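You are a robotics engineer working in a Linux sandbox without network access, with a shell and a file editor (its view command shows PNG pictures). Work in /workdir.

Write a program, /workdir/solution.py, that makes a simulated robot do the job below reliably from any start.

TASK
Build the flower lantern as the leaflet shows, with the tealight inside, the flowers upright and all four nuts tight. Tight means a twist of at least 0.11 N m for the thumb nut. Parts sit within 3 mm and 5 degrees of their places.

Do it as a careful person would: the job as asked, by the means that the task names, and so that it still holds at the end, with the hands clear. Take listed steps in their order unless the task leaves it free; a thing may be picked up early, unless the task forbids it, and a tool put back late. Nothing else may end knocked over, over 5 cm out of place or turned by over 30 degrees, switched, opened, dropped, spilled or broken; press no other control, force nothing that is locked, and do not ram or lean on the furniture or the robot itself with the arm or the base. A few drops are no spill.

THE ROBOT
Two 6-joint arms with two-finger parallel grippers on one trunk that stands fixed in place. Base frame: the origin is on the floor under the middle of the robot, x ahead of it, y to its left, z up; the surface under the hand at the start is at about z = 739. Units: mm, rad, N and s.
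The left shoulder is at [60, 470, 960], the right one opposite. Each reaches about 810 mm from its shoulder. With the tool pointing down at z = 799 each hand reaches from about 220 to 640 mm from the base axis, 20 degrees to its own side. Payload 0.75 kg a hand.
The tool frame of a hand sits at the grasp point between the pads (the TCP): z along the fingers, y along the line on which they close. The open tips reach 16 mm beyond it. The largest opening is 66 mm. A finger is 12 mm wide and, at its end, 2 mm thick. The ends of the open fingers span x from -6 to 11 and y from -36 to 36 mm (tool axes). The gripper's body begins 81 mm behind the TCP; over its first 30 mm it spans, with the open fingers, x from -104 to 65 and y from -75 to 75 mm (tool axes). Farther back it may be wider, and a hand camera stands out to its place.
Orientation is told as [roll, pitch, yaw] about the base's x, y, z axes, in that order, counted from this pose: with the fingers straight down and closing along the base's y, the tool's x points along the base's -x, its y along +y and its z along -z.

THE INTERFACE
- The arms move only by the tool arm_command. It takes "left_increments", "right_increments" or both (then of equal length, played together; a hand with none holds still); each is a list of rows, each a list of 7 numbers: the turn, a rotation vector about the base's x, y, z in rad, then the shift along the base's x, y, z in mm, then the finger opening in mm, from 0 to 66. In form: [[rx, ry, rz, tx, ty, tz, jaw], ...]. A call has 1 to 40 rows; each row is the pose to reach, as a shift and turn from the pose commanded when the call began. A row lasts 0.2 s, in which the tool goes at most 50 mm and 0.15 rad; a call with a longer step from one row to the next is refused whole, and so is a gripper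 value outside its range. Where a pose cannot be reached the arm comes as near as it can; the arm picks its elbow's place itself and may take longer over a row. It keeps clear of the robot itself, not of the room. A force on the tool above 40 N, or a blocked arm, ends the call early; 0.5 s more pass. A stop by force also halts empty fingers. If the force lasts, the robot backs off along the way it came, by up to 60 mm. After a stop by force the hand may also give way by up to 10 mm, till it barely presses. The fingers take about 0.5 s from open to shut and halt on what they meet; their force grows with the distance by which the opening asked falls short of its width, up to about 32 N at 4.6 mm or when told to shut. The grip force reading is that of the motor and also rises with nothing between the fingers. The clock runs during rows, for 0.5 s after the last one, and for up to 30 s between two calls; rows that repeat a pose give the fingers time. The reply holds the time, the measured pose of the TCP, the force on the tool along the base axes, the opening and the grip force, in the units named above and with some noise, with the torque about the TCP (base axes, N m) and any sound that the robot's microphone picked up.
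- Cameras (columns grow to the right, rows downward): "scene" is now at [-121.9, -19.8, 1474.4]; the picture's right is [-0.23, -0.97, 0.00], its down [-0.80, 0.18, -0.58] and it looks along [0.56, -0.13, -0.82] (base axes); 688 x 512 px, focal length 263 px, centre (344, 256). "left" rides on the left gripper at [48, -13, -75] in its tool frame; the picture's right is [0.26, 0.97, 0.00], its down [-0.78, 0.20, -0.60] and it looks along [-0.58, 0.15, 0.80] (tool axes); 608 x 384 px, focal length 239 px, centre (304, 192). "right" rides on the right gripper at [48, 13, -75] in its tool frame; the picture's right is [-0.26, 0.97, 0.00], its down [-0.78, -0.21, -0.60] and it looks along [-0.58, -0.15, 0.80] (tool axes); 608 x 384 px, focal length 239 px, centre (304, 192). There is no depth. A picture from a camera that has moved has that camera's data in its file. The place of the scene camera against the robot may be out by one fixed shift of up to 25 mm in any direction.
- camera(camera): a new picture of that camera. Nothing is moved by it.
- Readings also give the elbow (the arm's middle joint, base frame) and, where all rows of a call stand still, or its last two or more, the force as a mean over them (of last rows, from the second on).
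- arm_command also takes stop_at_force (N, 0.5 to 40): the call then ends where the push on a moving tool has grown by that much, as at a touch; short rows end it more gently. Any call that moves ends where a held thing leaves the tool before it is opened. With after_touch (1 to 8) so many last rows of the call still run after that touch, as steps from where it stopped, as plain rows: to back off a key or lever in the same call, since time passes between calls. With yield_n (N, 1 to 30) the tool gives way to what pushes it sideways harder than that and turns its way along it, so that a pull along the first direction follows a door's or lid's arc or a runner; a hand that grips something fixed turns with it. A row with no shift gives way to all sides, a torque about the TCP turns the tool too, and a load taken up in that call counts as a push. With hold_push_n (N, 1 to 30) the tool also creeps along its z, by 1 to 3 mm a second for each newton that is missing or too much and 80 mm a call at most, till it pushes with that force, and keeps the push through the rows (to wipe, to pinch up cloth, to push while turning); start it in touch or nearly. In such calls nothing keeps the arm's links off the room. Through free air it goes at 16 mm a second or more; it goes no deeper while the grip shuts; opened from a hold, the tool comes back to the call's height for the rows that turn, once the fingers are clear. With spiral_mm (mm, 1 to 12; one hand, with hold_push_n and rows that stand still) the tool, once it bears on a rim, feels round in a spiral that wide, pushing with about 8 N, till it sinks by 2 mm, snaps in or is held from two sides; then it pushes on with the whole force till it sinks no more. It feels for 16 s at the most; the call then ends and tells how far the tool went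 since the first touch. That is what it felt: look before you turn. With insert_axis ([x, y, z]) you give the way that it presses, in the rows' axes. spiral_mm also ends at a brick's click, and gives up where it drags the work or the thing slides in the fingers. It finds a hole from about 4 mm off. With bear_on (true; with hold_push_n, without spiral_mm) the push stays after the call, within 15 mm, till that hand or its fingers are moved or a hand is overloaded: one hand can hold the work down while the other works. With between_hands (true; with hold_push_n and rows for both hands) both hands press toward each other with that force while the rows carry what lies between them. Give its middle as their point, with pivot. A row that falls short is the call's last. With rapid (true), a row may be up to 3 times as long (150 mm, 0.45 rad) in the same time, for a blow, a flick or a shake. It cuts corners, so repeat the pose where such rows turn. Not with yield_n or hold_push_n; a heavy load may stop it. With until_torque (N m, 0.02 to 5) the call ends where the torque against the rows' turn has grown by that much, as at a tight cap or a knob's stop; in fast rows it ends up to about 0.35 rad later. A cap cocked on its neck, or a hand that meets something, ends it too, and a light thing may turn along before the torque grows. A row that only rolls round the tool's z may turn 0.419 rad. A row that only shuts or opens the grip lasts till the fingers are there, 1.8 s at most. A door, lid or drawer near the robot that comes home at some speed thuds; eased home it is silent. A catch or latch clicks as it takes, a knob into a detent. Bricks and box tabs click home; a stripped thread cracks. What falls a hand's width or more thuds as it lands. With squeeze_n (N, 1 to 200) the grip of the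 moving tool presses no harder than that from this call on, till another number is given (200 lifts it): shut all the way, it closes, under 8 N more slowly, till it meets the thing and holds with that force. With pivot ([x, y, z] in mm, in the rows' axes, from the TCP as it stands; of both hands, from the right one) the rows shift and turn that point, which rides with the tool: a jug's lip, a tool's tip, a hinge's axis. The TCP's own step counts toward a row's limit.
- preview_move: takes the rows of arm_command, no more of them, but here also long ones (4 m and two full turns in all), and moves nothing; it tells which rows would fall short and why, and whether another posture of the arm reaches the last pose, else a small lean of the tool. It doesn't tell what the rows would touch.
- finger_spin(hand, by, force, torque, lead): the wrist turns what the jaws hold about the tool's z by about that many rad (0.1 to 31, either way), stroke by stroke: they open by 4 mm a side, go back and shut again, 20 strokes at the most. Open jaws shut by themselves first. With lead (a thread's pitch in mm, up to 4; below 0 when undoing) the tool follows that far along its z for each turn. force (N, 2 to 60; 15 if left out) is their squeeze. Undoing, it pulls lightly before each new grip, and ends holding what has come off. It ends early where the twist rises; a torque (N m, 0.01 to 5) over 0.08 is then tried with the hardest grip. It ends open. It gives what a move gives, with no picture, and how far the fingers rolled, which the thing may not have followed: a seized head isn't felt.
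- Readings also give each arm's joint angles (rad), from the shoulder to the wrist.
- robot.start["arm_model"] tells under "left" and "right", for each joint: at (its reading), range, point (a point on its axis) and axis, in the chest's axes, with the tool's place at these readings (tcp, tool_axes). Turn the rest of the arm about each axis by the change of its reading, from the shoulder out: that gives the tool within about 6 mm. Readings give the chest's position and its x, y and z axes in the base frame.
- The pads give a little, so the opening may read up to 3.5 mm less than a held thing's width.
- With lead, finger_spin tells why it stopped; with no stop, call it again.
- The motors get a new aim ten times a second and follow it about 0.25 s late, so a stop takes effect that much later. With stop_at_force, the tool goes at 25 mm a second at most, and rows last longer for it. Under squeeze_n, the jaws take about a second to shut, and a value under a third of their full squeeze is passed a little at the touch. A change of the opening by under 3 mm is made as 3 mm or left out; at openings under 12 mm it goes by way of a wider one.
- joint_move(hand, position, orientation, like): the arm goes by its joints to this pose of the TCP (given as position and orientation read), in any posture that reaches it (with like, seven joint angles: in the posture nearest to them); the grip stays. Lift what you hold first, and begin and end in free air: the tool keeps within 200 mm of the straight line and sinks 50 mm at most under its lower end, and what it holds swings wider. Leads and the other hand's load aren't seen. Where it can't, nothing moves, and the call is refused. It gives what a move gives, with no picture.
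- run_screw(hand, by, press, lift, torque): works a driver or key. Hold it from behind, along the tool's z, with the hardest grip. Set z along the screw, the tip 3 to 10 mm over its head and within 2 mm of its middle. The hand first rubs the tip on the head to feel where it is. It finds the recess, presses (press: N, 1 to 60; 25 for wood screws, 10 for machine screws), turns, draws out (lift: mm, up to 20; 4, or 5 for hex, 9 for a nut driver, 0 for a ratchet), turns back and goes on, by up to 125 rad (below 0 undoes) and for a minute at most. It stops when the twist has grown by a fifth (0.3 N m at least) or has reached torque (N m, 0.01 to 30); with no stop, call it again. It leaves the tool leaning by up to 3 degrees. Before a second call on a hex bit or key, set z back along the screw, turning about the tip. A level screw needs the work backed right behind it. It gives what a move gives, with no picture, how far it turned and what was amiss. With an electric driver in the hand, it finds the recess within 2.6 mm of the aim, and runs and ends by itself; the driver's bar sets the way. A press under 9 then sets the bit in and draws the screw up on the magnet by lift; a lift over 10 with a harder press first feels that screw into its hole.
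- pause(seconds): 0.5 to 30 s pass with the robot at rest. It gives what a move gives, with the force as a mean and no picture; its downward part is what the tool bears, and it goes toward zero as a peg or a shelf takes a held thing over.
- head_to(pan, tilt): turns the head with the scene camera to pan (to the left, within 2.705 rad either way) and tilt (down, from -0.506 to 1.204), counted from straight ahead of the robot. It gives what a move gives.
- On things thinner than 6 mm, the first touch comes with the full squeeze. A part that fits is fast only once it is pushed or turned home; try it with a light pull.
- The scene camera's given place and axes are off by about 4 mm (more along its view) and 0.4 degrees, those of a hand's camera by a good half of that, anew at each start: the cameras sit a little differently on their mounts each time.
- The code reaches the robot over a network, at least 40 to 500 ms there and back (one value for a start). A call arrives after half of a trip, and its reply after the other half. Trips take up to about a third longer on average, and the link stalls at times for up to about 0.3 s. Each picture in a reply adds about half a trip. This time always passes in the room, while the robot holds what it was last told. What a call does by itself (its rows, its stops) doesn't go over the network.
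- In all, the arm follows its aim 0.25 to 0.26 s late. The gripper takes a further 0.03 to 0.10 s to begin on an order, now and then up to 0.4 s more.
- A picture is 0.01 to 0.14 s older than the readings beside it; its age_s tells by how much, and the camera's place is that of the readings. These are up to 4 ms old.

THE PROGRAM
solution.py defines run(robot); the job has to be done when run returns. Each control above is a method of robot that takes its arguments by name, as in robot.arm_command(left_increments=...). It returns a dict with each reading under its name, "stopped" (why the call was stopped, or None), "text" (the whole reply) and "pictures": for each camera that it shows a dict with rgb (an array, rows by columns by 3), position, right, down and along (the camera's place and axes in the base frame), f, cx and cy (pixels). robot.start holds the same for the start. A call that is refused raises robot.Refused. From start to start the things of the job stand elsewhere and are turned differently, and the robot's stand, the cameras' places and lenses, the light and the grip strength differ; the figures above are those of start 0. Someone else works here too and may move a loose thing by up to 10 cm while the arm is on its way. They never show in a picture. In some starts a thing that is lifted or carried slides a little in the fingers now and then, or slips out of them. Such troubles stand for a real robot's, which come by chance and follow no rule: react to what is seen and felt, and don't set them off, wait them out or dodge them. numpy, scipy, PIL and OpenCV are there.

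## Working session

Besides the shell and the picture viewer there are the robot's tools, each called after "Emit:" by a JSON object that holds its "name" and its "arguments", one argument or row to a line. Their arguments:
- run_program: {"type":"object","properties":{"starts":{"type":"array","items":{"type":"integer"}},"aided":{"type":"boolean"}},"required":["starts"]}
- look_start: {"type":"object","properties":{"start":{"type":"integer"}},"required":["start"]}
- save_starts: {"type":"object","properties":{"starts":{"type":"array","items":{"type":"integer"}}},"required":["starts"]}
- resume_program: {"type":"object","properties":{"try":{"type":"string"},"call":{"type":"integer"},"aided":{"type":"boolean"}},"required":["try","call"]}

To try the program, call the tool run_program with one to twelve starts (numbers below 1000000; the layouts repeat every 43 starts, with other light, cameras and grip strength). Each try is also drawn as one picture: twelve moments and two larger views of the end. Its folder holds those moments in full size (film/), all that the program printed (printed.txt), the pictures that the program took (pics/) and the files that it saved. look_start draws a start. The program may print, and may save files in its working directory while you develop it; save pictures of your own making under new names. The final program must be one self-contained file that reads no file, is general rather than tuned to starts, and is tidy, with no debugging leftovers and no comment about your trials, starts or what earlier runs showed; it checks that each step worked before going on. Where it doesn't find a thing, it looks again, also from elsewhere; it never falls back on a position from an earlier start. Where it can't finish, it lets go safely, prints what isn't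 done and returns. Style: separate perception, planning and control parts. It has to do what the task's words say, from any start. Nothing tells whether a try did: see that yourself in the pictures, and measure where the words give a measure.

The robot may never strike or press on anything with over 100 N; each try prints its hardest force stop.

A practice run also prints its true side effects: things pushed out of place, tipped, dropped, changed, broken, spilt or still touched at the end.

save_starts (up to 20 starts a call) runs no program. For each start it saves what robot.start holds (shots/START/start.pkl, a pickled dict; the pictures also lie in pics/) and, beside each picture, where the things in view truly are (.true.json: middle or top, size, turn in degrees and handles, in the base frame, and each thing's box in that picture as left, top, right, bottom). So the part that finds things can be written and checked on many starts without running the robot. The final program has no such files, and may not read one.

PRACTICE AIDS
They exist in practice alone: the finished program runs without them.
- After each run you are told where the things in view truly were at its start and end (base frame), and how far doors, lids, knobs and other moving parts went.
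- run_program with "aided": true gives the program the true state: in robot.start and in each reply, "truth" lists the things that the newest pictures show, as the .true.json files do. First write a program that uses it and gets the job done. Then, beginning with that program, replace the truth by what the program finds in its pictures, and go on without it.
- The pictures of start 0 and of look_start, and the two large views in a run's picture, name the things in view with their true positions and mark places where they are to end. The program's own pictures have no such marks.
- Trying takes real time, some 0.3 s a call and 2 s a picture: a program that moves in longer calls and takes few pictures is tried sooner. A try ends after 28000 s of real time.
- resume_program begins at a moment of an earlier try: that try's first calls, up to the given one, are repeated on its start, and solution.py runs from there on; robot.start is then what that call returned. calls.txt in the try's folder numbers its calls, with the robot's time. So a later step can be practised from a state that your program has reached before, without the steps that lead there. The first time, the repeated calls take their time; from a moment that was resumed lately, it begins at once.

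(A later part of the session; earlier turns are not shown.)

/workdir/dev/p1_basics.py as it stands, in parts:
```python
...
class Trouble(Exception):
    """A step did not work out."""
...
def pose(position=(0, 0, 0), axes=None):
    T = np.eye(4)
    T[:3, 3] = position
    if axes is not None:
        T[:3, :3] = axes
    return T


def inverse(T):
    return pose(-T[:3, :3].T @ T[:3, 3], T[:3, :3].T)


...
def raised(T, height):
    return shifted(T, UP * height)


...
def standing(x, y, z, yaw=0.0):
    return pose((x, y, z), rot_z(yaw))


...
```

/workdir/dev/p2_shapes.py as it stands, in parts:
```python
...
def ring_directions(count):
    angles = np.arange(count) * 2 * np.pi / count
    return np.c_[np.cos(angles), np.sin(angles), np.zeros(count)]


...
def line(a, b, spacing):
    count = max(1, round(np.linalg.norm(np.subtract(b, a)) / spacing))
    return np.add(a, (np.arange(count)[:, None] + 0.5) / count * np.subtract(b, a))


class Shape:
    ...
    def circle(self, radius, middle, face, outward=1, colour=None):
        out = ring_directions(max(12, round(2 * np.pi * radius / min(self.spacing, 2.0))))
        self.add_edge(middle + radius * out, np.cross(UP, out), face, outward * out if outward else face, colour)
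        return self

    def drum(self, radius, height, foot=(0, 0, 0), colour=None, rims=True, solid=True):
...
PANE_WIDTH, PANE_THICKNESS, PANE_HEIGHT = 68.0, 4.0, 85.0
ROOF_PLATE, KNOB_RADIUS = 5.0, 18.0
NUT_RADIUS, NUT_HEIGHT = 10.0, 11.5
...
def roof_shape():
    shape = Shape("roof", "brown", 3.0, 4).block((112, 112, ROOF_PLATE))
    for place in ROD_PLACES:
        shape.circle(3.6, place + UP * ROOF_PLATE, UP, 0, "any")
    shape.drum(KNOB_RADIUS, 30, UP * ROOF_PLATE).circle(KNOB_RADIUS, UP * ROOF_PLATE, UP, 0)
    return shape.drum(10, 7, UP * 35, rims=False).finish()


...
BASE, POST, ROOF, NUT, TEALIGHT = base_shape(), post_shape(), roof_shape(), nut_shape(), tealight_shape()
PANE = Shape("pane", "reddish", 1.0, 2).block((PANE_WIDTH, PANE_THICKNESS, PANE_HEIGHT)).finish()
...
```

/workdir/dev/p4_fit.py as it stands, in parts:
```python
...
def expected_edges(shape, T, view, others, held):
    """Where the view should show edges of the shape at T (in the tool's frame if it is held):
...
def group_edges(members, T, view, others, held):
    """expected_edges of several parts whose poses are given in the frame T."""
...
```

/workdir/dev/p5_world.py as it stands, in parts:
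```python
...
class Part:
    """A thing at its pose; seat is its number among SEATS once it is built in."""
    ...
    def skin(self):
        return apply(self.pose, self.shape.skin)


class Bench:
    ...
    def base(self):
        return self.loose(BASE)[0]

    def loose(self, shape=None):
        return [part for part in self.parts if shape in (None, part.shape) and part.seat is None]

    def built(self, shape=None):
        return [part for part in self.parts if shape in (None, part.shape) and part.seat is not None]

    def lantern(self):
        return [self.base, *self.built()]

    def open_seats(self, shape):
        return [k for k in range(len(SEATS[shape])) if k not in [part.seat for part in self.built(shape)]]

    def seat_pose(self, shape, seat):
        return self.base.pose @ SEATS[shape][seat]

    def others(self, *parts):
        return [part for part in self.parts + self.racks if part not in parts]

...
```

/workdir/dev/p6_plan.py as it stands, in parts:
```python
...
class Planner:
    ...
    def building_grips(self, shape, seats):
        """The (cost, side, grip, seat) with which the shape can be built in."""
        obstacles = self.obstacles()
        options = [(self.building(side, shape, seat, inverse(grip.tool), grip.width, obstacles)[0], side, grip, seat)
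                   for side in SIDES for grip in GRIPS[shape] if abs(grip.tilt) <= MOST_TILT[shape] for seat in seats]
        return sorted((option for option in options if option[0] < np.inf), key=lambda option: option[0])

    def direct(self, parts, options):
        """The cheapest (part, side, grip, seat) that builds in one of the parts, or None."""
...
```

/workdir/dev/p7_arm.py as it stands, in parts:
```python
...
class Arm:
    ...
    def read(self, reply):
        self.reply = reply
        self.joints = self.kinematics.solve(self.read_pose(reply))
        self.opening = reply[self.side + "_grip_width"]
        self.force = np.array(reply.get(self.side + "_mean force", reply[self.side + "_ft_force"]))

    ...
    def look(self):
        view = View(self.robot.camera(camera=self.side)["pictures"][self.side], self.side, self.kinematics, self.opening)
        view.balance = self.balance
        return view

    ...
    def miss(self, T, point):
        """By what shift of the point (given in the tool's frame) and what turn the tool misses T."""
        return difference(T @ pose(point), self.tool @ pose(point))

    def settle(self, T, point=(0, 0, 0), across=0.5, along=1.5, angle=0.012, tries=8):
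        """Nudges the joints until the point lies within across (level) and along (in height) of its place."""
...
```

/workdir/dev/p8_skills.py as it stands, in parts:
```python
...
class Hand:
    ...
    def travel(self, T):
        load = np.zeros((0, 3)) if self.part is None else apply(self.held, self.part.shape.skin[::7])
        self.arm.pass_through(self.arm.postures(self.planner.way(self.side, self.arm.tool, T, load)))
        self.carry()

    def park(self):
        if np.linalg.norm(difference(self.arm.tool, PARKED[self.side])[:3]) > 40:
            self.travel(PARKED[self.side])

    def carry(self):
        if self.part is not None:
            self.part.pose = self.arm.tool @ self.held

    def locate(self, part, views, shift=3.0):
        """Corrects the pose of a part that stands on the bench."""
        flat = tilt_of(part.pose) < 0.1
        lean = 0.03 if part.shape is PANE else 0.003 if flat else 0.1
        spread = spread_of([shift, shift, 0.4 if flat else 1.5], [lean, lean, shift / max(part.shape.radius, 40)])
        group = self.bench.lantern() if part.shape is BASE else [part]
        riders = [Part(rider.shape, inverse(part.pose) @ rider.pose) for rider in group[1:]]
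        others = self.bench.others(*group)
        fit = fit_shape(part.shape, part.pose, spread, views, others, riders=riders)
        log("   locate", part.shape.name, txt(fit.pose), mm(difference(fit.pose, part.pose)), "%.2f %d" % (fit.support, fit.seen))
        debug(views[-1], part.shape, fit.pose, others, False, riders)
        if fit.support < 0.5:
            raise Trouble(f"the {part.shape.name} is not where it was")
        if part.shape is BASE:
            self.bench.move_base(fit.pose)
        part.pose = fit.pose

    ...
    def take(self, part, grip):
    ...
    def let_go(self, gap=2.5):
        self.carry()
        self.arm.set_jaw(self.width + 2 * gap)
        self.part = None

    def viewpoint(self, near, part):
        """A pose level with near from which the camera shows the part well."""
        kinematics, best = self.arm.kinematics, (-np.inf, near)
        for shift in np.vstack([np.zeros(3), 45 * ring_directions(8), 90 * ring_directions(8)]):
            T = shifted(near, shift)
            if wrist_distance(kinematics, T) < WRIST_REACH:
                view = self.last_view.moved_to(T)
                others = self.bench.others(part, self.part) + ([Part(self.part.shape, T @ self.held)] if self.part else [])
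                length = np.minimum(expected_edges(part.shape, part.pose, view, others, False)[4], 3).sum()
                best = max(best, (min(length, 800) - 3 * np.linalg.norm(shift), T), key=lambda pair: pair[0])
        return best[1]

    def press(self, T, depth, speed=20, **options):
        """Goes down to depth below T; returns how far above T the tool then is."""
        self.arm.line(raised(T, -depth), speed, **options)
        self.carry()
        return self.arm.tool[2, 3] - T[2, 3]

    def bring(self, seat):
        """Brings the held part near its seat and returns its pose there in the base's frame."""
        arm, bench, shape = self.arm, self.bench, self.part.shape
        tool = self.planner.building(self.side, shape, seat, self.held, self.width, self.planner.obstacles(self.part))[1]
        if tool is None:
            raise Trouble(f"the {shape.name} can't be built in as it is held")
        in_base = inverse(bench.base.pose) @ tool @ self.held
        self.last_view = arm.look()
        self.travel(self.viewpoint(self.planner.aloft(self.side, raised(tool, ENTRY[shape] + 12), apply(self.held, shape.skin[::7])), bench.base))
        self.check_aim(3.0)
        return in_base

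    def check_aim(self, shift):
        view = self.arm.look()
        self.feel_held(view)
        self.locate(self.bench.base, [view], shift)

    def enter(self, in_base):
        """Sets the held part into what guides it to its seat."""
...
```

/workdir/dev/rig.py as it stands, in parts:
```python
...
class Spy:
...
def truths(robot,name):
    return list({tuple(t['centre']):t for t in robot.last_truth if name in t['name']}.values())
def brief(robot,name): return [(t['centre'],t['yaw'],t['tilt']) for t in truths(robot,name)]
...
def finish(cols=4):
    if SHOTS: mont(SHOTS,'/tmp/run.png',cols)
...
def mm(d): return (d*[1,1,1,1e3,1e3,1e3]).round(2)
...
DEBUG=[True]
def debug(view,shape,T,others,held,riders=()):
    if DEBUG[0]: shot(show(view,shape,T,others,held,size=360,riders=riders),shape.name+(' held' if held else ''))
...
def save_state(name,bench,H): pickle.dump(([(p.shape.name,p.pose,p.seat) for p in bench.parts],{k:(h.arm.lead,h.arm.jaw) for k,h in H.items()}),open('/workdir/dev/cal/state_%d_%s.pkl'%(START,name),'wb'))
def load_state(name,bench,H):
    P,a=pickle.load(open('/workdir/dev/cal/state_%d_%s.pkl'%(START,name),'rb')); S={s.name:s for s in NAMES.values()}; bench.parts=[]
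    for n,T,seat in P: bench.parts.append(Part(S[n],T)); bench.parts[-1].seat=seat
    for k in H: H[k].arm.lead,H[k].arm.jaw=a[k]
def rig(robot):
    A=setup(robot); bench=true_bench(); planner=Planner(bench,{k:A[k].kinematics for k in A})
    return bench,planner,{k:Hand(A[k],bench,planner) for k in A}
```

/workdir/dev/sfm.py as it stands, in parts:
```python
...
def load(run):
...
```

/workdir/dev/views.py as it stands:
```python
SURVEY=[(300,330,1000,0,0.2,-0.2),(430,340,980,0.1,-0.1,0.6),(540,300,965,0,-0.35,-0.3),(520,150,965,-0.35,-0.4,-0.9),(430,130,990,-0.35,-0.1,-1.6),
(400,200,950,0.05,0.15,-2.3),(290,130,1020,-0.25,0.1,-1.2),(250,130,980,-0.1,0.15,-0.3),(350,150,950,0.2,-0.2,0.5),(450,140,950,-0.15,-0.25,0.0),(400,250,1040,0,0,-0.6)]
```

View /tmp/a.png

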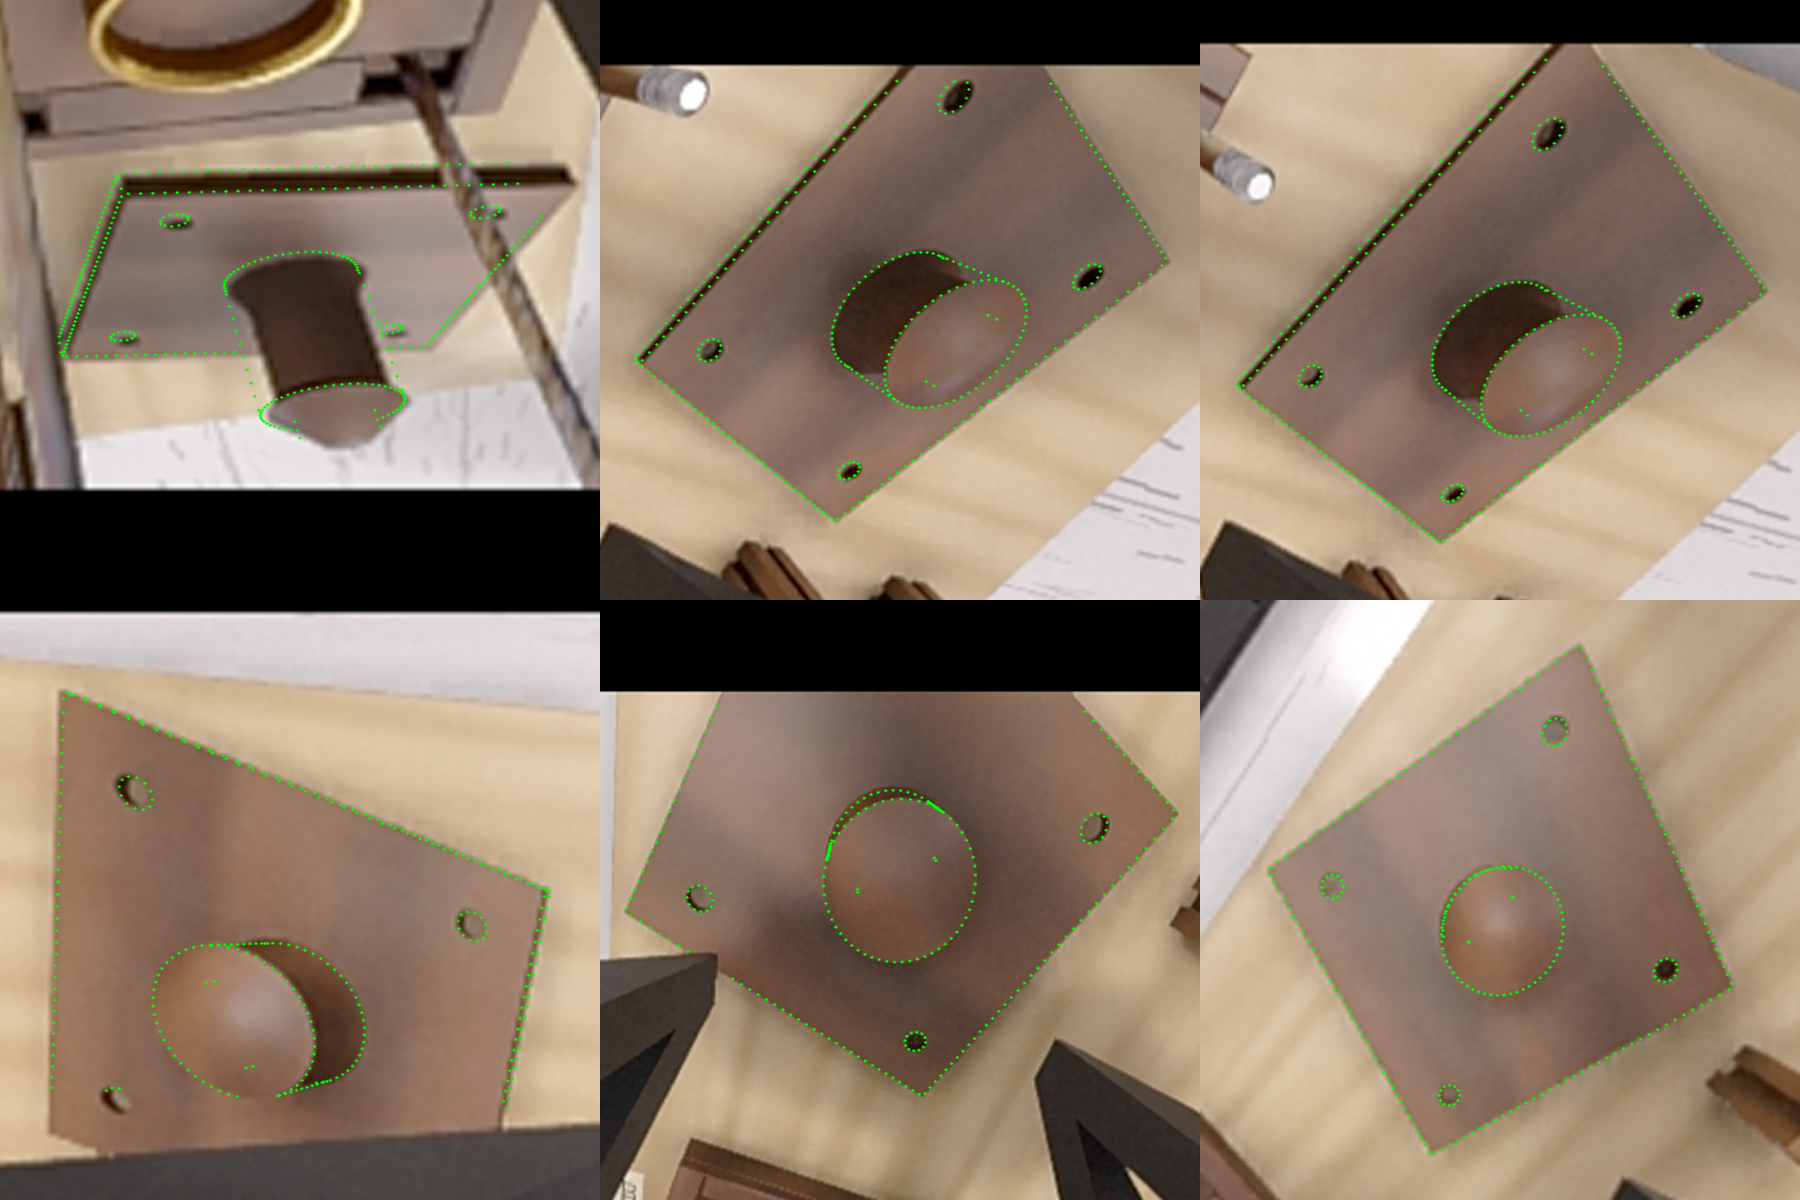

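```bash
cd /workdir; python - <<'EOF'
s=open('/workdir/dev/p2_shapes.py').read()
s=s.replace("ROOF_PLATE, KNOB_RADIUS = 5.0, 18.0","ROOF_PLATE, KNOB_RADIUS = 5.0, 15.0")
s=s.replace("""    shape.drum(KNOB_RADIUS, 30, UP * ROOF_PLATE).circle(KNOB_RADIUS, UP * ROOF_PLATE, UP, 0)
    return shape.drum(10, 7, UP * 35, rims=False).finish()""","""    shape.drum(KNOB_RADIUS, 24, UP * 9, rims=False).circle(18, UP * ROOF_PLATE, UP, 0)
    return shape.drum(18, 1, UP * 34).drum(8, 7, UP * 35, rims=False).finish()""")
open('/workdir/dev/p2_shapes.py','w').write(s)
EOF
tail -14 runs/018_start3/calls.txt
cat > solution.py <<'EOF'
exec(open('/workdir/dev/rig.py').read())
def run(robot):
    robot=Spy(robot)
    try: body(robot)
    finally: finish(5); pickle.dump(robot.log,open('log.pkl','wb'))
def body(robot):
    bench,planner,H=rig(robot); load_state('posts',bench,H)
    bench.base.pose=standing(305.2,-18.1,750.1,np.radians(-99.8))
    for k,p in enumerate(bench.loose(PANE)): p.seat=k
    for p in bench.built(): p.pose=bench.seat_pose(p.shape,p.seat)
    H['right'].arm.jaw=9
    for n,shape in enumerate([ROOF]):
        t=time.time(); opts=planner.building_grips(shape,bench.open_seats(shape)); plan=planner.direct(bench.loose(shape),opts)
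        if plan is None: print('no plan',shape.name,[(round(o[0],1),o[1],round(o[2].tilt,2)) for o in opts]); continue
        part,side,grip,seat=plan; h=H[side]; arm=h.arm
        print(shape.name,side,grip.tilt,seat,'plan %.1fs'%(time.time()-t),'t',arm.reply['t'])
        H['left' if side=='right' else 'right'].park()
        h.take(part,grip); tool=h.enter(h.bring(seat)); p=h.held[:3,3]
        if ENTRY[shape]>20: print('   down',h.press(tool,-8,stop_at_force=10),mm(arm.miss(tool,p)),arm.force,arm.reply['stopped'])
        print('   seat',h.press(tool,5),mm(arm.miss(tool,p)),arm.force)
        h.let_go(5); part.seat=seat; print('   open',mm(arm.miss(tool,p)))
        part.pose=bench.seat_pose(shape,seat)
        arm.line(raised(tool,45),60); h.locate(bench.base,[arm.look()],1.5); print('   rel',brief(robot,'base'),brief(robot,shape.name))
    save_state('roof',bench,H); print('calls',robot.n)
    opts=planner.building_grips(NUT,bench.open_seats(NUT)); print([(round(o[0],1),o[1],round(o[2].tilt,2),o[3]) for o in opts]); print(planner.direct(bench.loose(NUT),opts))
EOF
```

```text
190 290.4 s arm_command
191 292.2 s arm_command
192 294.9 s arm_command
193 297.1 s arm_command
194 297.3 s camera
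195 301.8 s arm_command
196 304.9 s arm_command
197 305.2 s camera
198 306.8 s arm_command
199 308.1 s arm_command
200 309.1 s arm_command
201 310.2 s arm_command
202 311.2 s arm_command
203 312.8 s arm_command
```

Emit:
{"name": "resume_program", "arguments": {
  "try": "018_start3",
  "call": 193,
  "aided": true
}}

```text
start 3: the program crashed; ended at 314 s after 15 calls; force stops 0; side effects: ln roof is still touched; picture: runs/019_start3/film.png
truly, at the start (base frame, mm): lantern base middle [307.0, -18.0, 809.0], turned -99.0 degrees; battery tealight middle [523.0, 37.0, 769.0], turned 12.0 degrees; lantern roof middle [302.0, 166.0, 771.0], turned -19.0 degrees; grooved post middle [475.0, 255.0, 796.0], turned -90.0 degrees; flower pane middle [445.0, -140.0, 793.0], turned 0.0 degrees; grooved post middle [475.0, 183.0, 796.0], turned -90.0 degrees; flower pane middle [445.0, -196.0, 793.0], turned 0.0 degrees; grooved post middle [400.0, 255.0, 796.0], turned -90.0 degrees; flower pane middle [445.0, -252.0, 793.0], turned 0.0 degrees; grooved post middle [400.0, 183.0, 796.0], turned -90.0 degrees; flower pane middle [445.0, -308.0, 793.0], turned 0.0 degrees; thumb nut middle [337.0, -199.0, 756.0], turned -39.0 degrees; thumb nut middle [433.0, -44.0, 756.0], turned 175.0 degrees; thumb nut middle [536.0, -246.0, 752.0], turned -30.0 degrees; lantern making board middle [375.0, -20.0, 752.0], turned -90.0 degrees; grey silicone mat middle [478.0, -3.0, 741.0], turned 180.0 degrees
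truly, at the end (base frame, mm): lantern base middle [305.0, -18.0, 809.0], turned -100.0 degrees; battery tealight middle [523.0, 37.0, 769.0], turned 12.0 degrees; lantern roof middle [306.0, -20.0, 901.0], turned -10.0 degrees; grooved post middle [273.0, 28.0, 810.0], turned 170.0 degrees; grooved post middle [259.0, -50.0, 810.0], turned 172.0 degrees; flower pane middle [266.0, -10.0, 812.0], turned 80.0 degrees; thumb nut middle [337.0, -199.0, 756.0], turned -39.0 degrees; thumb nut middle [433.0, -44.0, 756.0], turned 175.0 degrees; thumb nut middle [504.0, -323.0, 757.0], turned 21.0 degrees; thumb nut middle [536.0, -246.0, 751.0], turned -29.0 degrees; lantern making board middle [375.0, -20.0, 752.0], turned -90.0 degrees; grey silicone mat middle [478.0, -3.0, 741.0], turned 180.0 degrees; large blue mat middle [305.0, -510.0, 740.0], turned 174.0 degrees; lantern leaflet middle [685.0, -60.0, 874.0], turned -90.0 degrees; bag of wadding middle [374.0, -749.0, 775.0]; large blue mat middle [580.0, -413.0, 740.0], turned 177.0 degrees
roof left 0.08726646259971647 0 plan 0.2s t 294.7
   locate roof (302.46 166.28 751.42 yaw -18.83 tilt 0.23) [ 0.46  0.28  1.02 -2.16 -3.4   3.04] 0.84 795
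   at grip [ 0.58 -0.57 -0.06 -1.54  1.59 -3.14]
   width 29.9
   held [ -0.22  -1.1   -0.03   1.53 -14.33   1.31] 0.85 513
   held [-0.02 -0.04  0.   -2.01  0.56 -0.54] 0.87 516
   locate base (305.20 -18.10 750.10 yaw -99.80 tilt 0.00) [0. 0. 0. 0. 0. 0.] 0.00 0
Traceback (most recent call last):
  File "solution.py", line 4, in run
    try: body(robot)
         ~~~~^^^^^^^
  File "solution.py", line 18, in body
    h.take(part,grip); tool=h.enter(h.bring(seat)); p=h.held[:3,3]
                                    ~~~~~~~^^^^^^
  File "/workdir/dev/p8_skills.py", line 108, in bring
    self.check_aim(3.0)
    ~~~~~~~~~~~~~~^^^^^
  File "/workdir/dev/p8_skills.py", line 114, in check_aim
    self.locate(self.bench.base, [view], shift)
    ~~~~~~~~~~~^^^^^^^^^^^^^^^^^^^^^^^^^^^^^^^^
  File "/workdir/dev/p8_skills.py", line 42, in locate
    raise Trouble(f"the {part.shape.name} is not where it was")
<run_path>.Trouble: the base is not where it was
```

```bash
cd /workdir; python - <<'EOF'
s=open('/workdir/dev/p8_skills.py').read()
s=s.replace("""        if fit.support < 0.5:
            raise Trouble(f"the {part.shape.name} is not where it was")
""","""        if fit.seen < 60:
            return
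        if fit.support < 0.5:
            raise Trouble(f"the {part.shape.name} is not where it was")
""")
s=s.replace("45 * ring_directions(8), 90 * ring_directions(8)]","*(radius * ring_directions(8) for radius in (45, 90, 135))]")
s=s.replace("""                others = self.bench.others(part, self.part) + ([Part(self.part.shape, T @ self.held)] if self.part else [])
                length = np.minimum(expected_edges(part.shape, part.pose, view, others, False)[4], 3).sum()
                best = max(best, (min(length, 800) - 3 * np.linalg.norm(shift), T), key=lambda pair: pair[0])""",
"""                others = self.bench.others(*group, self.part) + ([Part(self.part.shape, T @ self.held)] if self.part else [])
                length = np.minimum(group_edges(group, np.eye(4), view, others, False)[4], 3).sum()
                best = max(best, (min(length, 800) - 3 * np.linalg.norm(shift), T), key=lambda pair: pair[0])""")
s=s.replace("def viewpoint(self, near, part):","def viewpoint(self, near, group):").replace("shape.skin[::7])), bench.base))","shape.skin[::7])), bench.lantern()))")
open('/workdir/dev/p8_skills.py','w').write(s)
EOF
```

```text
(no output)
```

Emit:
{"name": "resume_program", "arguments": {
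  "try": "018_start3",
  "call": 193,
  "aided": true
}}

```text
start 3: the program crashed; ended at 314 s after 15 calls; force stops 0; side effects: ln roof is still touched; picture: runs/020_start3/film.png
truly, at the start (base frame, mm): lantern base middle [307.0, -18.0, 809.0], turned -99.0 degrees; battery tealight middle [523.0, 37.0, 769.0], turned 12.0 degrees; lantern roof middle [302.0, 166.0, 771.0], turned -19.0 degrees; grooved post middle [475.0, 255.0, 796.0], turned -90.0 degrees; flower pane middle [445.0, -140.0, 793.0], turned 0.0 degrees; grooved post middle [475.0, 183.0, 796.0], turned -90.0 degrees; flower pane middle [445.0, -196.0, 793.0], turned 0.0 degrees; grooved post middle [400.0, 255.0, 796.0], turned -90.0 degrees; flower pane middle [445.0, -252.0, 793.0], turned 0.0 degrees; grooved post middle [400.0, 183.0, 796.0], turned -90.0 degrees; flower pane middle [445.0, -308.0, 793.0], turned 0.0 degrees; thumb nut middle [337.0, -199.0, 756.0], turned -39.0 degrees; thumb nut middle [433.0, -44.0, 756.0], turned 175.0 degrees; thumb nut middle [536.0, -246.0, 752.0], turned -30.0 degrees; lantern making board middle [375.0, -20.0, 752.0], turned -90.0 degrees; grey silicone mat middle [478.0, -3.0, 741.0], turned 180.0 degrees
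truly, at the end (base frame, mm): lantern base middle [305.0, -18.0, 809.0], turned -100.0 degrees; battery tealight middle [523.0, 37.0, 769.0], turned 12.0 degrees; lantern roof middle [274.0, -51.0, 895.0], turned -10.0 degrees; grooved post middle [273.0, 28.0, 810.0], turned 170.0 degrees; flower pane middle [316.0, -10.0, 858.0], turned 16.0 degrees; grooved post middle [352.0, 15.0, 810.0], turned 168.0 degrees; grooved post middle [259.0, -50.0, 810.0], turned 172.0 degrees; flower pane middle [266.0, -10.0, 812.0], turned 80.0 degrees; thumb nut middle [337.0, -199.0, 756.0], turned -39.0 degrees; thumb nut middle [433.0, -44.0, 756.0], turned 175.0 degrees; thumb nut middle [504.0, -323.0, 757.0], turned 21.0 degrees; thumb nut middle [536.0, -246.0, 751.0], turned -29.0 degrees; lantern making board middle [375.0, -20.0, 752.0], turned -90.0 degrees; grey silicone mat middle [478.0, -3.0, 741.0], turned 180.0 degrees; large blue mat middle [305.0, -510.0, 740.0], turned 174.0 degrees; bag of wadding middle [374.0, -749.0, 775.0]
roof left 0.08726646259971647 0 plan 0.2s t 294.7
   locate roof (302.26 165.99 751.63 yaw -18.82 tilt 0.25) [ 0.26 -0.01  1.23 -2.57 -3.53  3.22] 0.84 798
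   at grip [-0.68 -0.19 -0.3   6.06  4.93  0.44]
   width 29.9
   held [ -0.25   0.68   0.07  -0.28 -12.02   0.89] 0.85 522
   held [ -1.73   1.63   4.77 -33.89 -63.53   1.78] 0.84 549
   locate base (305.30 -17.58 750.34 yaw -99.38 tilt 0.07) [ 0.1   0.52  0.24  1.04 -0.62  7.41] 0.37 802
Traceback (most recent call last):
  File "solution.py", line 4, in run
    try: body(robot)
         ~~~~^^^^^^^
  File "solution.py", line 18, in body
    h.take(part,grip); tool=h.enter(h.bring(seat)); p=h.held[:3,3]
                                    ~~~~~~~^^^^^^
  File "/workdir/dev/p8_skills.py", line 110, in bring
    self.check_aim(3.0)
    ~~~~~~~~~~~~~~^^^^^
  File "/workdir/dev/p8_skills.py", line 116, in check_aim
    self.locate(self.bench.base, [view], shift)
    ~~~~~~~~~~~^^^^^^^^^^^^^^^^^^^^^^^^^^^^^^^^
  File "/workdir/dev/p8_skills.py", line 44, in locate
    raise Trouble(f"the {part.shape.name} is not where it was")
<run_path>.Trouble: the base is not where it was
```

View /workdir/runs/020_start3/film.png

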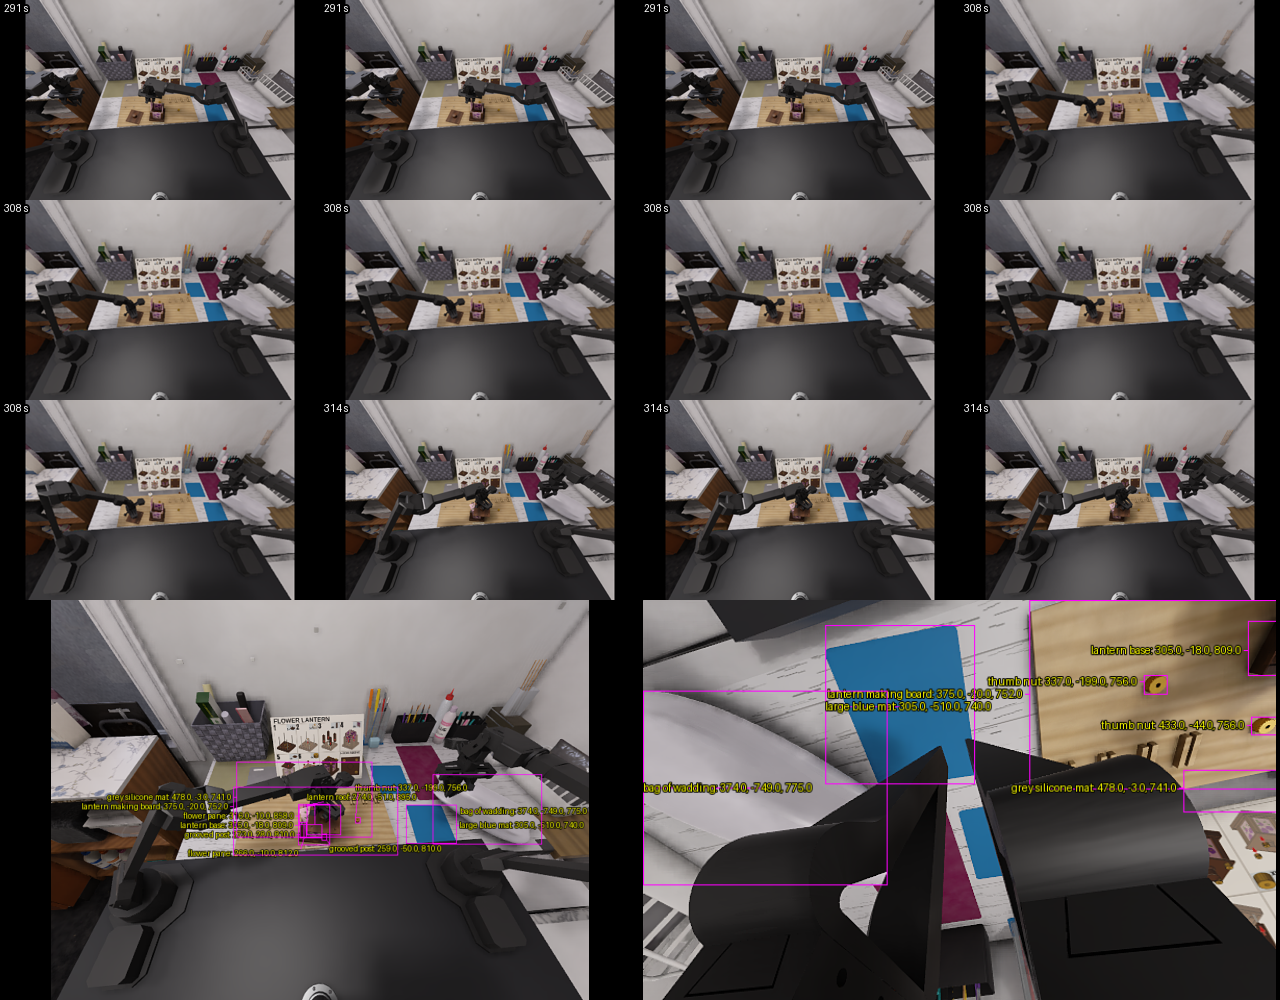

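```bash
cd /workdir; tail -22 runs/020_start3/calls.txt; python - <<'EOF'
import pickle
L=pickle.load(open('runs/020_start3/log.pkl','rb'))
for n,k,r in L: print(n,r['t'],list(k),r['right_position'],r['right_grip_width'],r['left_position'],r['left_grip_width'],r['left_ft_force'])
L=pickle.load(open('runs/018_start3/log.pkl','rb'))
for n,k,r in L[-13:-6]: print(n,r['t'],list(k),r['right_position'],r['right_grip_width'],r['left_position'],r['left_grip_width'],r['left_ft_force'])
EOF
```

```text
187 283.2 s arm_command
188 284.1 s arm_command
189 285.9 s arm_command
190 290.4 s arm_command
191 292.2 s arm_command
192 294.9 s arm_command
193 293.4 s arm_command
194 294.7 s pause
195 294.9 s camera
196 295.3 s camera
197 299.4 s arm_command
198 302.6 s arm_command
199 302.8 s camera
200 304.0 s arm_command
201 305.3 s arm_command
202 306.3 s arm_command
203 307.9 s arm_command
204 309.7 s arm_command
205 309.9 s camera
206 310.7 s camera
207 314.0 s arm_command
208 314.3 s camera
pause 294.7 ['seconds'] [322.7, 19.9, 972.6] 9.6 [254.6, 429.3, 1019.7] 23.1 [-0.2, -0.7, -0.3]
arm_command 299.4 ['right_increments'] [256.7, -433.5, 1010.5] 9.6 [254.6, 429.3, 1019.7] 23.1 [-0.1, -0.5, -0.2]
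arm_command 302.6 ['left_increments'] [255.7, -433.6, 1009.9] 9.6 [296.7, 172.5, 813.6] 48.1 [0.0, -1.1, 2.0]
arm_command 304.0 ['left_increments'] [255.5, -433.7, 1009.8] 9.6 [301.1, 168.7, 800.0] 48.1 [-0.8, 0.1, 1.6]
arm_command 305.3 ['left_increments'] [255.4, -433.7, 1009.7] 9.6 [303.2, 166.5, 784.0] 48.1 [0.7, -2.2, 3.1]
arm_command 306.3 ['left_increments'] [255.3, -433.7, 1009.6] 9.6 [303.9, 167.4, 779.1] 48.1 [0.9, -0.7, 1.7]
arm_command 307.9 ['left_increments'] [255.2, -433.8, 1009.6] 9.6 [303.9, 167.7, 778.6] 29.9 [-1.3, 1.4, 4.0]
arm_command 309.7 ['left_increments'] [255.1, -433.8, 1009.8] 9.6 [303.6, 167.6, 801.6] 29.9 [0.4, -1.3, -4.1]
arm_command 314.0 ['left_increments'] [254.9, -433.8, 1009.8] 9.6 [270.8, -49.7, 907.0] 30.7 [-4.3, 9.2, -2.5]
arm_command 285.9 ['right_increments'] [314.9, 15.4, 930.0] 2.9 [254.8, 429.6, 1019.4] 23.1 [0.3, 0.5, 0.0]
arm_command 290.4 ['right_increments', 'stop_at_force'] [317.0, 14.5, 860.0] 2.9 [254.8, 429.6, 1019.4] 23.1 [-0.6, 0.0, 0.0]
arm_command 292.2 ['right_increments'] [316.5, 15.4, 851.0] 2.9 [254.8, 429.6, 1019.4] 23.1 [0.2, 0.1, 0.6]
arm_command 294.9 ['right_increments'] [316.5, 15.6, 851.1] 9.6 [254.8, 429.6, 1019.4] 23.1 [0.2, -0.2, -0.4]
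arm_command 297.1 ['right_increments'] [313.7, 14.5, 882.0] 9.6 [254.8, 429.6, 1019.4] 23.1 [0.7, 0.0, -0.4]
arm_command 301.8 ['right_increments'] [262.9, -432.8, 1019.3] 9.6 [254.8, 429.6, 1019.4] 23.1 [0.6, 0.2, 0.5]
arm_command 304.9 ['left_increments'] [261.7, -433.0, 1018.3] 9.6 [296.8, 173.2, 819.1] 54.1 [2.2, -1.3, 2.1]
```

```bash
cd /workdir
cat > solution.py <<'EOF'
exec(open('/workdir/dev/rig.py').read())
def run(robot):
    robot=Spy(robot)
    try: body(robot)
    finally: finish(5); pickle.dump(robot.log,open('log.pkl','wb'))
def body(robot):
    global log
    bench,planner,H=rig(robot); load_state('posts',bench,H)
    for p in bench.built(POST): p.pose=bench.seat_pose(POST,p.seat)
    for n,shape in enumerate([PANE]*4+[ROOF,NUT]):
        DEBUG[0]=n in(4,5)
        t=time.time(); opts=planner.building_grips(shape,bench.open_seats(shape)); plan=planner.direct(bench.loose(shape),opts)
        if plan is None: print('no plan',shape.name,[(round(o[0],1),o[1],round(o[2].tilt,2)) for o in opts]); continue
        part,side,grip,seat=plan; h=H[side]; arm=h.arm
        print(shape.name,side,grip.tilt,seat,'plan %.1fs'%(time.time()-t),'t',arm.reply['t'])
        H['left' if side=='right' else 'right'].park()
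        h.take(part,grip)
        if shape is NUT: nut(robot,h,seat); continue
        tool=h.enter(h.bring(seat)); p=h.held[:3,3]
        if ENTRY[shape]>20: print('   down',h.press(tool,-8,stop_at_force=10),mm(arm.miss(tool,p)),arm.force,arm.reply['stopped'])
        print('   seat',h.press(tool,5),mm(arm.miss(tool,p)),arm.force)
        h.let_go(5 if shape is ROOF else 2.5); part.seat=seat; print('   open',mm(arm.miss(tool,p)))
        part.pose=bench.seat_pose(shape,seat)
        arm.line(raised(tool,45),60); h.locate(bench.base,[arm.look()],1.5); print('   rel',brief(robot,'base'),brief(robot,shape.name))
        if shape is ROOF: save_state('roof',bench,H); print('calls',robot.n)
def nut(robot,h,seat):
    arm=h.arm; bench=h.bench; in_base=h.bring(seat)
    aim=lambda height: raised(bench.base.pose@in_base@inverse(h.held),ENTRY[NUT]+height)
    h.travel(aim(16)); arm.line(aim(7),20); h.carry(); h.check_aim(1.0); foot=h.held[:3,3]; print('foot',foot)
    arm.line(aim(3),20); arm.settle(aim(3),foot,across=0.6,tries=5); print('above',mm(arm.miss(aim(3),foot)))
    print('touch',h.press(aim(0),4),mm(arm.miss(aim(0),foot)),arm.force)
    debug(arm.look(),NUT,h.held,(),True); print(truths(robot,'nut'))
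    for k in range(6):
        r=robot.finger_spin(hand=h.side,by=12,force=15,torque=0.15,lead=0.8); arm.read(r); print(r['text'] if k==0 else [l for l in r['text'].split('\n') if not l.startswith(('left','right','chest','head'))],mm(arm.miss(aim(0),foot)),arm.opening)
        debug(arm.look(),NUT,h.held,(),True); print([(t['centre'],t['yaw'],t['tilt']) for t in truths(robot,'nut') if t['centre'][2]>800],brief(robot,'base'))
        if r['stopped']: break
EOF
```

```text
(no output)
```

Emit:
{"name": "resume_program", "arguments": {
  "try": "015_start3",
  "call": 88,
  "aided": true
}}

```text
start 3: the program ran to its end; ended at 432 s after 191 calls; force stops 0; side effects: none; picture: runs/021_start3/film.png
truly, at the start (base frame, mm): lantern base middle [307.0, -18.0, 809.0], turned -99.0 degrees; battery tealight middle [523.0, 37.0, 769.0], turned 12.0 degrees; lantern roof middle [302.0, 166.0, 771.0], turned -19.0 degrees; grooved post middle [475.0, 255.0, 796.0], turned -90.0 degrees; flower pane middle [445.0, -140.0, 793.0], turned 0.0 degrees; grooved post middle [475.0, 183.0, 796.0], turned -90.0 degrees; flower pane middle [445.0, -196.0, 793.0], turned 0.0 degrees; grooved post middle [400.0, 255.0, 796.0], turned -90.0 degrees; flower pane middle [445.0, -252.0, 793.0], turned 0.0 degrees; grooved post middle [400.0, 183.0, 796.0], turned -90.0 degrees; flower pane middle [445.0, -308.0, 793.0], turned 0.0 degrees; thumb nut middle [337.0, -199.0, 756.0], turned -39.0 degrees; thumb nut middle [433.0, -44.0, 756.0], turned 175.0 degrees; thumb nut middle [536.0, -246.0, 752.0], turned -30.0 degrees; lantern making board middle [375.0, -20.0, 752.0], turned -90.0 degrees; grey silicone mat middle [478.0, -3.0, 741.0], turned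 180.0 degrees
truly, at the end (base frame, mm): lantern base middle [306.0, -18.0, 809.0], turned -100.0 degrees; battery tealight middle [523.0, 37.0, 769.0], turned 12.0 degrees; lantern roof middle [305.0, -18.0, 877.0], turned -9.0 degrees; grooved post middle [273.0, 28.0, 810.0], turned 168.0 degrees; grooved post middle [260.0, -51.0, 810.0], turned 170.0 degrees; flower pane middle [266.0, -12.0, 812.0], turned 80.0 degrees; thumb nut middle [268.0, -96.0, 756.0], turned -68.0 degrees; thumb nut middle [504.0, -323.0, 757.0], turned 21.0 degrees; thumb nut middle [536.0, -246.0, 751.0], turned -28.0 degrees; lantern making board middle [375.0, -20.0, 752.0], turned -90.0 degrees; grey silicone mat middle [478.0, -3.0, 741.0], turned 180.0 degrees; lantern leaflet middle [685.0, -60.0, 874.0], turned -90.0 degrees
.44  8.04  3.57 -2.6 ] [-0.3  2.3 -0.8]
   seat 1.3470599693866916 [-0.47  0.35 -1.34  8.61  8.29 -0.42] [-3.2  7.4  5.7]
   open [ 0.69 -0.58  4.05 -2.07  2.26  3.33]
   locate base (306.08 -17.41 750.65 yaw -99.40 tilt 0.17) [-0.13  0.07  1.19 -0.1  -0.54  0.33] 0.86 856
   rel [([306.0, -18.0, 809.0], -100.0, 0)] [([305.0, -18.0, 877.0], -9.0, 0)]
calls 170
nut right 0.0 3 plan 0.7s t 351.8
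   locate nut (336.86 -200.05 750.72 yaw -39.00 tilt 0.04) [-0.14 -1.05  0.32  0.6   0.47  0.  ] 0.89 311
   at grip [ 0.07  0.09  0.27 -0.16 -0.63 -1.92]
   width 18.2
   held [ 0.09  0.97  0.41 -0.83 21.3  -5.21] 0.92 180
   held [ 0.26  0.11 -0.47 -0.36  2.73 -0.37] 0.83 174
   locate base (306.14 -18.04 750.87 yaw -99.46 tilt 0.29) [ 0.06 -0.63  0.22  3.13 -1.56 -1.05] 0.89 1291
   held [  -3.92   -0.73    4.38    0.81 -132.4     7.21] 0.81 186
   locate base (306.36 -18.29 751.22 yaw -99.56 tilt 0.42) [ 0.23 -0.24  0.35 -0.71 -2.67 -1.78] 0.88 1383
foot [-2.67 -0.63 22.51]
above [ 0.37  0.09 -0.38  2.61  1.54  3.82]
touch -4.0719811318437 [ 0.76 -1.61  4.07 -8.66 -1.72 -6.17] [-0.9 -2.5  3.5]
[{'name': 'thumb nut', 'centre': [257.0, -50.0, 875.0], 'size': [19.0, 19.0, 12.0], 'yaw': -24.0, 'tilt': 5, 'foot_top_z': [868.0, 882.0]}, {'name': 'thumb nut', 'centre': [504.0, -323.0, 757.0], 'size': [19.0, 19.0, 12.0], 'yaw': 21.0, 'tilt': 0, 'foot_top_z': [751.0, 763.0]}, {'name': 'thumb nut', 'centre': [536.0, -246.0, 751.0], 'size': [19.0, 19.0, 12.0], 'yaw': -28.0, 'tilt': 24, 'foot_top_z': [740.0, 762.0]}]
t: 431.4
left_position: [255.3, 428.8, 1018.0]
left_orientation: [-0.085, -0.037, -0.002]
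left_ft_force: [1.7, -0.2, 0.5]
left_mean force: [0.91, -0.14, -0.07]
left_torque: [-0.01, 0.0, 0.0]
left_grip_width: 40.3
left_grasp_force: 0.1
left_joint angles: [0.127, -0.56, 0.0, 2.227, 0.08, 1.429, 0.113]
left_elbow: [-47.9, 484.1, 1246.1]
right_position: [261.6, -53.7, 889.4]
right_orientation: [-0.016, -0.138, -1.866]
right_ft_force: [1.0, 1.5, 1.4]
right_mean force: [1.09, 1.82, 1.16]
right_torque: [-0.13, 0.1, -0.02]
right_grip_width: 0.0
right_grasp_force: 17.6
right_joint angles: [1.122, 0.546, 0.0, 1.358, -0.005, 1.375, 2.99]
right_elbow: [149.8, -283.9, 1185.0]
chest position: [-0.1, -0.2, 960.0]
chest axes: [[1.0, 0.0, 0.0], [0.0, 1.0, 0.0], [0.0, 0.0, 1.0]]
head pan, tilt: [-0.07, 0.902]
heard: thud
fingers rolled: 2.618
strokes: 2
stopped: the grip shut on nothing [   3.37    2.53    0.27  134.82  280.1  3005.31] 0.0
[] [([306.0, -18.0, 809.0], -100.0, 0)]
```

```bash
cd /workdir; f=$(ls -d runs/* | tail -1)/printed.txt; grep -E "^pane|  in |seat" $f | head -14 | cut -c1-200; sed -n '/^roof/,$p' $f | cut -c1-400
```

```text
pane right 0.0 2 plan 0.3s t 144.0
   in -9.169111798464542 [-1.04  2.52  9.16  6.3  -0.99 -4.37] [1.8 2.4 3. ]
   seat -0.20422963414637252 [-0.68  0.15  0.2   0.4   4.69 -2.45] [ 0.2  1.3 15.9]
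pane right 0.08726646259971647 0 plan 0.2s t 186.4
   in -1.6740122460973907 [ -1.58  -0.96   1.67 -12.68  12.08   3.29] [1.8 2.  3.5]
   in -1.910510063079414 [-1.29 -2.73  1.91 -8.16  3.92 -0.28] [ 2.1  4.  13.7]
   in -2.648313176429383 [-3.65 -1.33  2.65 -7.1   9.17  0.52] [ 3.   2.6 15.2]
   in -1.8505436748415605 [-1.53 -3.3   1.85 -7.14  3.05  3.47] [ 3.1  3.5 15.5]
   in -2.2908599834591996 [ -0.6   -2.81   2.29 -19.07   9.03  -2.17] [3.4 4.1 9.6]
   in -9.720296457598465 [-0.92  2.16  9.72  1.98 -0.25  4.26] [5.1 7.4 1. ]
   seat -1.121845922450575 [ 0.21 -0.74  1.13 -8.33  3.34  2.26] [ 0.3 -0.3  8.3]
pane right 0.0 3 plan 0.1s t 275.9
   in -7.510066561402709 [ 0.99 -0.85  7.5  -5.32 -1.39  6.02] [1.3 1.2 2.4]
   seat -0.13395391632980136 [-0.82 -0.29  0.13 -2.36  2.21 -4.02] [ 1.5  1.  13. ]
roof left 0.08726646259971647 0 plan 0.1s t 149.3
   locate roof (302.62 166.21 751.39 yaw -18.83 tilt 0.21) [ 0.62  0.21  0.99 -1.93 -3.1   2.95] 0.86 792
   at grip [ 0.05  0.08 -0.55 -1.08 -0.13  6.74]
   width 30.2
   held [ -1.73   0.48  -0.31   0.14 -12.31  -2.05] 0.85 528
   held [ 0.02 -0.02 -0.01  1.04 -0.04 -0.24] 0.85 528
   locate base (306.21 -17.48 749.46 yaw -99.42 tilt 0.14) [ 0.1   0.53 -0.64 -2.13  0.08  4.24] 0.80 1062
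   held [-0.02  0.03  0.04 -0.35 -0.49 -0.02] 0.85 528
   locate base (306.21 -17.48 749.46 yaw -99.42 tilt 0.14) [0. 0. 0. 0. 0. 0.] 0.00 0
   above [ 0.57 -0.42  0.95  3.14 -7.43 -2.84] [ 2.1 -5.1 -2.3]
   in -5.428325378956856 [-0.66 -0.45  5.44  8.04  3.57 -2.6 ] [-0.3  2.3 -0.8]
   seat 1.3470599693866916 [-0.47  0.35 -1.34  8.61  8.29 -0.42] [-3.2  7.4  5.7]
   open [ 0.69 -0.58  4.05 -2.07  2.26  3.33]
   locate base (306.08 -17.41 750.65 yaw -99.40 tilt 0.17) [-0.13  0.07  1.19 -0.1  -0.54  0.33] 0.86 856
   rel [([306.0, -18.0, 809.0], -100.0, 0)] [([305.0, -18.0, 877.0], -9.0, 0)]
calls 170
nut right 0.0 3 plan 0.7s t 351.8
   locate nut (336.86 -200.05 750.72 yaw -39.00 tilt 0.04) [-0.14 -1.05  0.32  0.6   0.47  0.  ] 0.89 311
   at grip [ 0.07  0.09  0.27 -0.16 -0.63 -1.92]
   width 18.2
   held [ 0.09  0.97  0.41 -0.83 21.3  -5.21] 0.92 180
   held [ 0.26  0.11 -0.47 -0.36  2.73 -0.37] 0.83 174
   locate base (306.14 -18.04 750.87 yaw -99.46 tilt 0.29) [ 0.06 -0.63  0.22  3.13 -1.56 -1.05] 0.89 1291
   held [  -3.92   -0.73    4.38    0.81 -132.4     7.21] 0.81 186
   locate base (306.36 -18.29 751.22 yaw -99.56 tilt 0.42) [ 0.23 -0.24  0.35 -0.71 -2.67 -1.78] 0.88 1383
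foot [-2.67 -0.63 22.51]
above [ 0.37  0.09 -0.38  2.61  1.54  3.82]
touch -4.0719811318437 [ 0.76 -1.61  4.07 -8.66 -1.72 -6.17] [-0.9 -2.5  3.5]
[{'name': 'thumb nut', 'centre': [257.0, -50.0, 875.0], 'size': [19.0, 19.0, 12.0], 'yaw': -24.0, 'tilt': 5, 'foot_top_z': [868.0, 882.0]}, {'name': 'thumb nut', 'centre': [504.0, -323.0, 757.0], 'size': [19.0, 19.0, 12.0], 'yaw': 21.0, 'tilt': 0, 'foot_top_z': [751.0, 763.0]}, {'name': 'thumb nut', 'centre': [536.0, -246.0, 751.0], 'size': [19.0, 19.0, 12.0], 'yaw': -28.0, 'tilt': 24, 'foot_top_z
t: 431.4
left_position: [255.3, 428.8, 1018.0]
left_orientation: [-0.085, -0.037, -0.002]
left_ft_force: [1.7, -0.2, 0.5]
left_mean force: [0.91, -0.14, -0.07]
left_torque: [-0.01, 0.0, 0.0]
left_grip_width: 40.3
left_grasp_force: 0.1
left_joint angles: [0.127, -0.56, 0.0, 2.227, 0.08, 1.429, 0.113]
left_elbow: [-47.9, 484.1, 1246.1]
right_position: [261.6, -53.7, 889.4]
right_orientation: [-0.016, -0.138, -1.866]
right_ft_force: [1.0, 1.5, 1.4]
right_mean force: [1.09, 1.82, 1.16]
right_torque: [-0.13, 0.1, -0.02]
right_grip_width: 0.0
right_grasp_force: 17.6
right_joint angles: [1.122, 0.546, 0.0, 1.358, -0.005, 1.375, 2.99]
right_elbow: [149.8, -283.9, 1185.0]
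chest position: [-0.1, -0.2, 960.0]
chest axes: [[1.0, 0.0, 0.0], [0.0, 1.0, 0.0], [0.0, 0.0, 1.0]]
head pan, tilt: [-0.07, 0.902]
heard: thud
fingers rolled: 2.618
strokes: 2
stopped: the grip shut on nothing [   3.37    2.53    0.27  134.82  280.1  3005.31] 0.0
[] [([306.0, -18.0, 809.0], -100.0, 0)]
```

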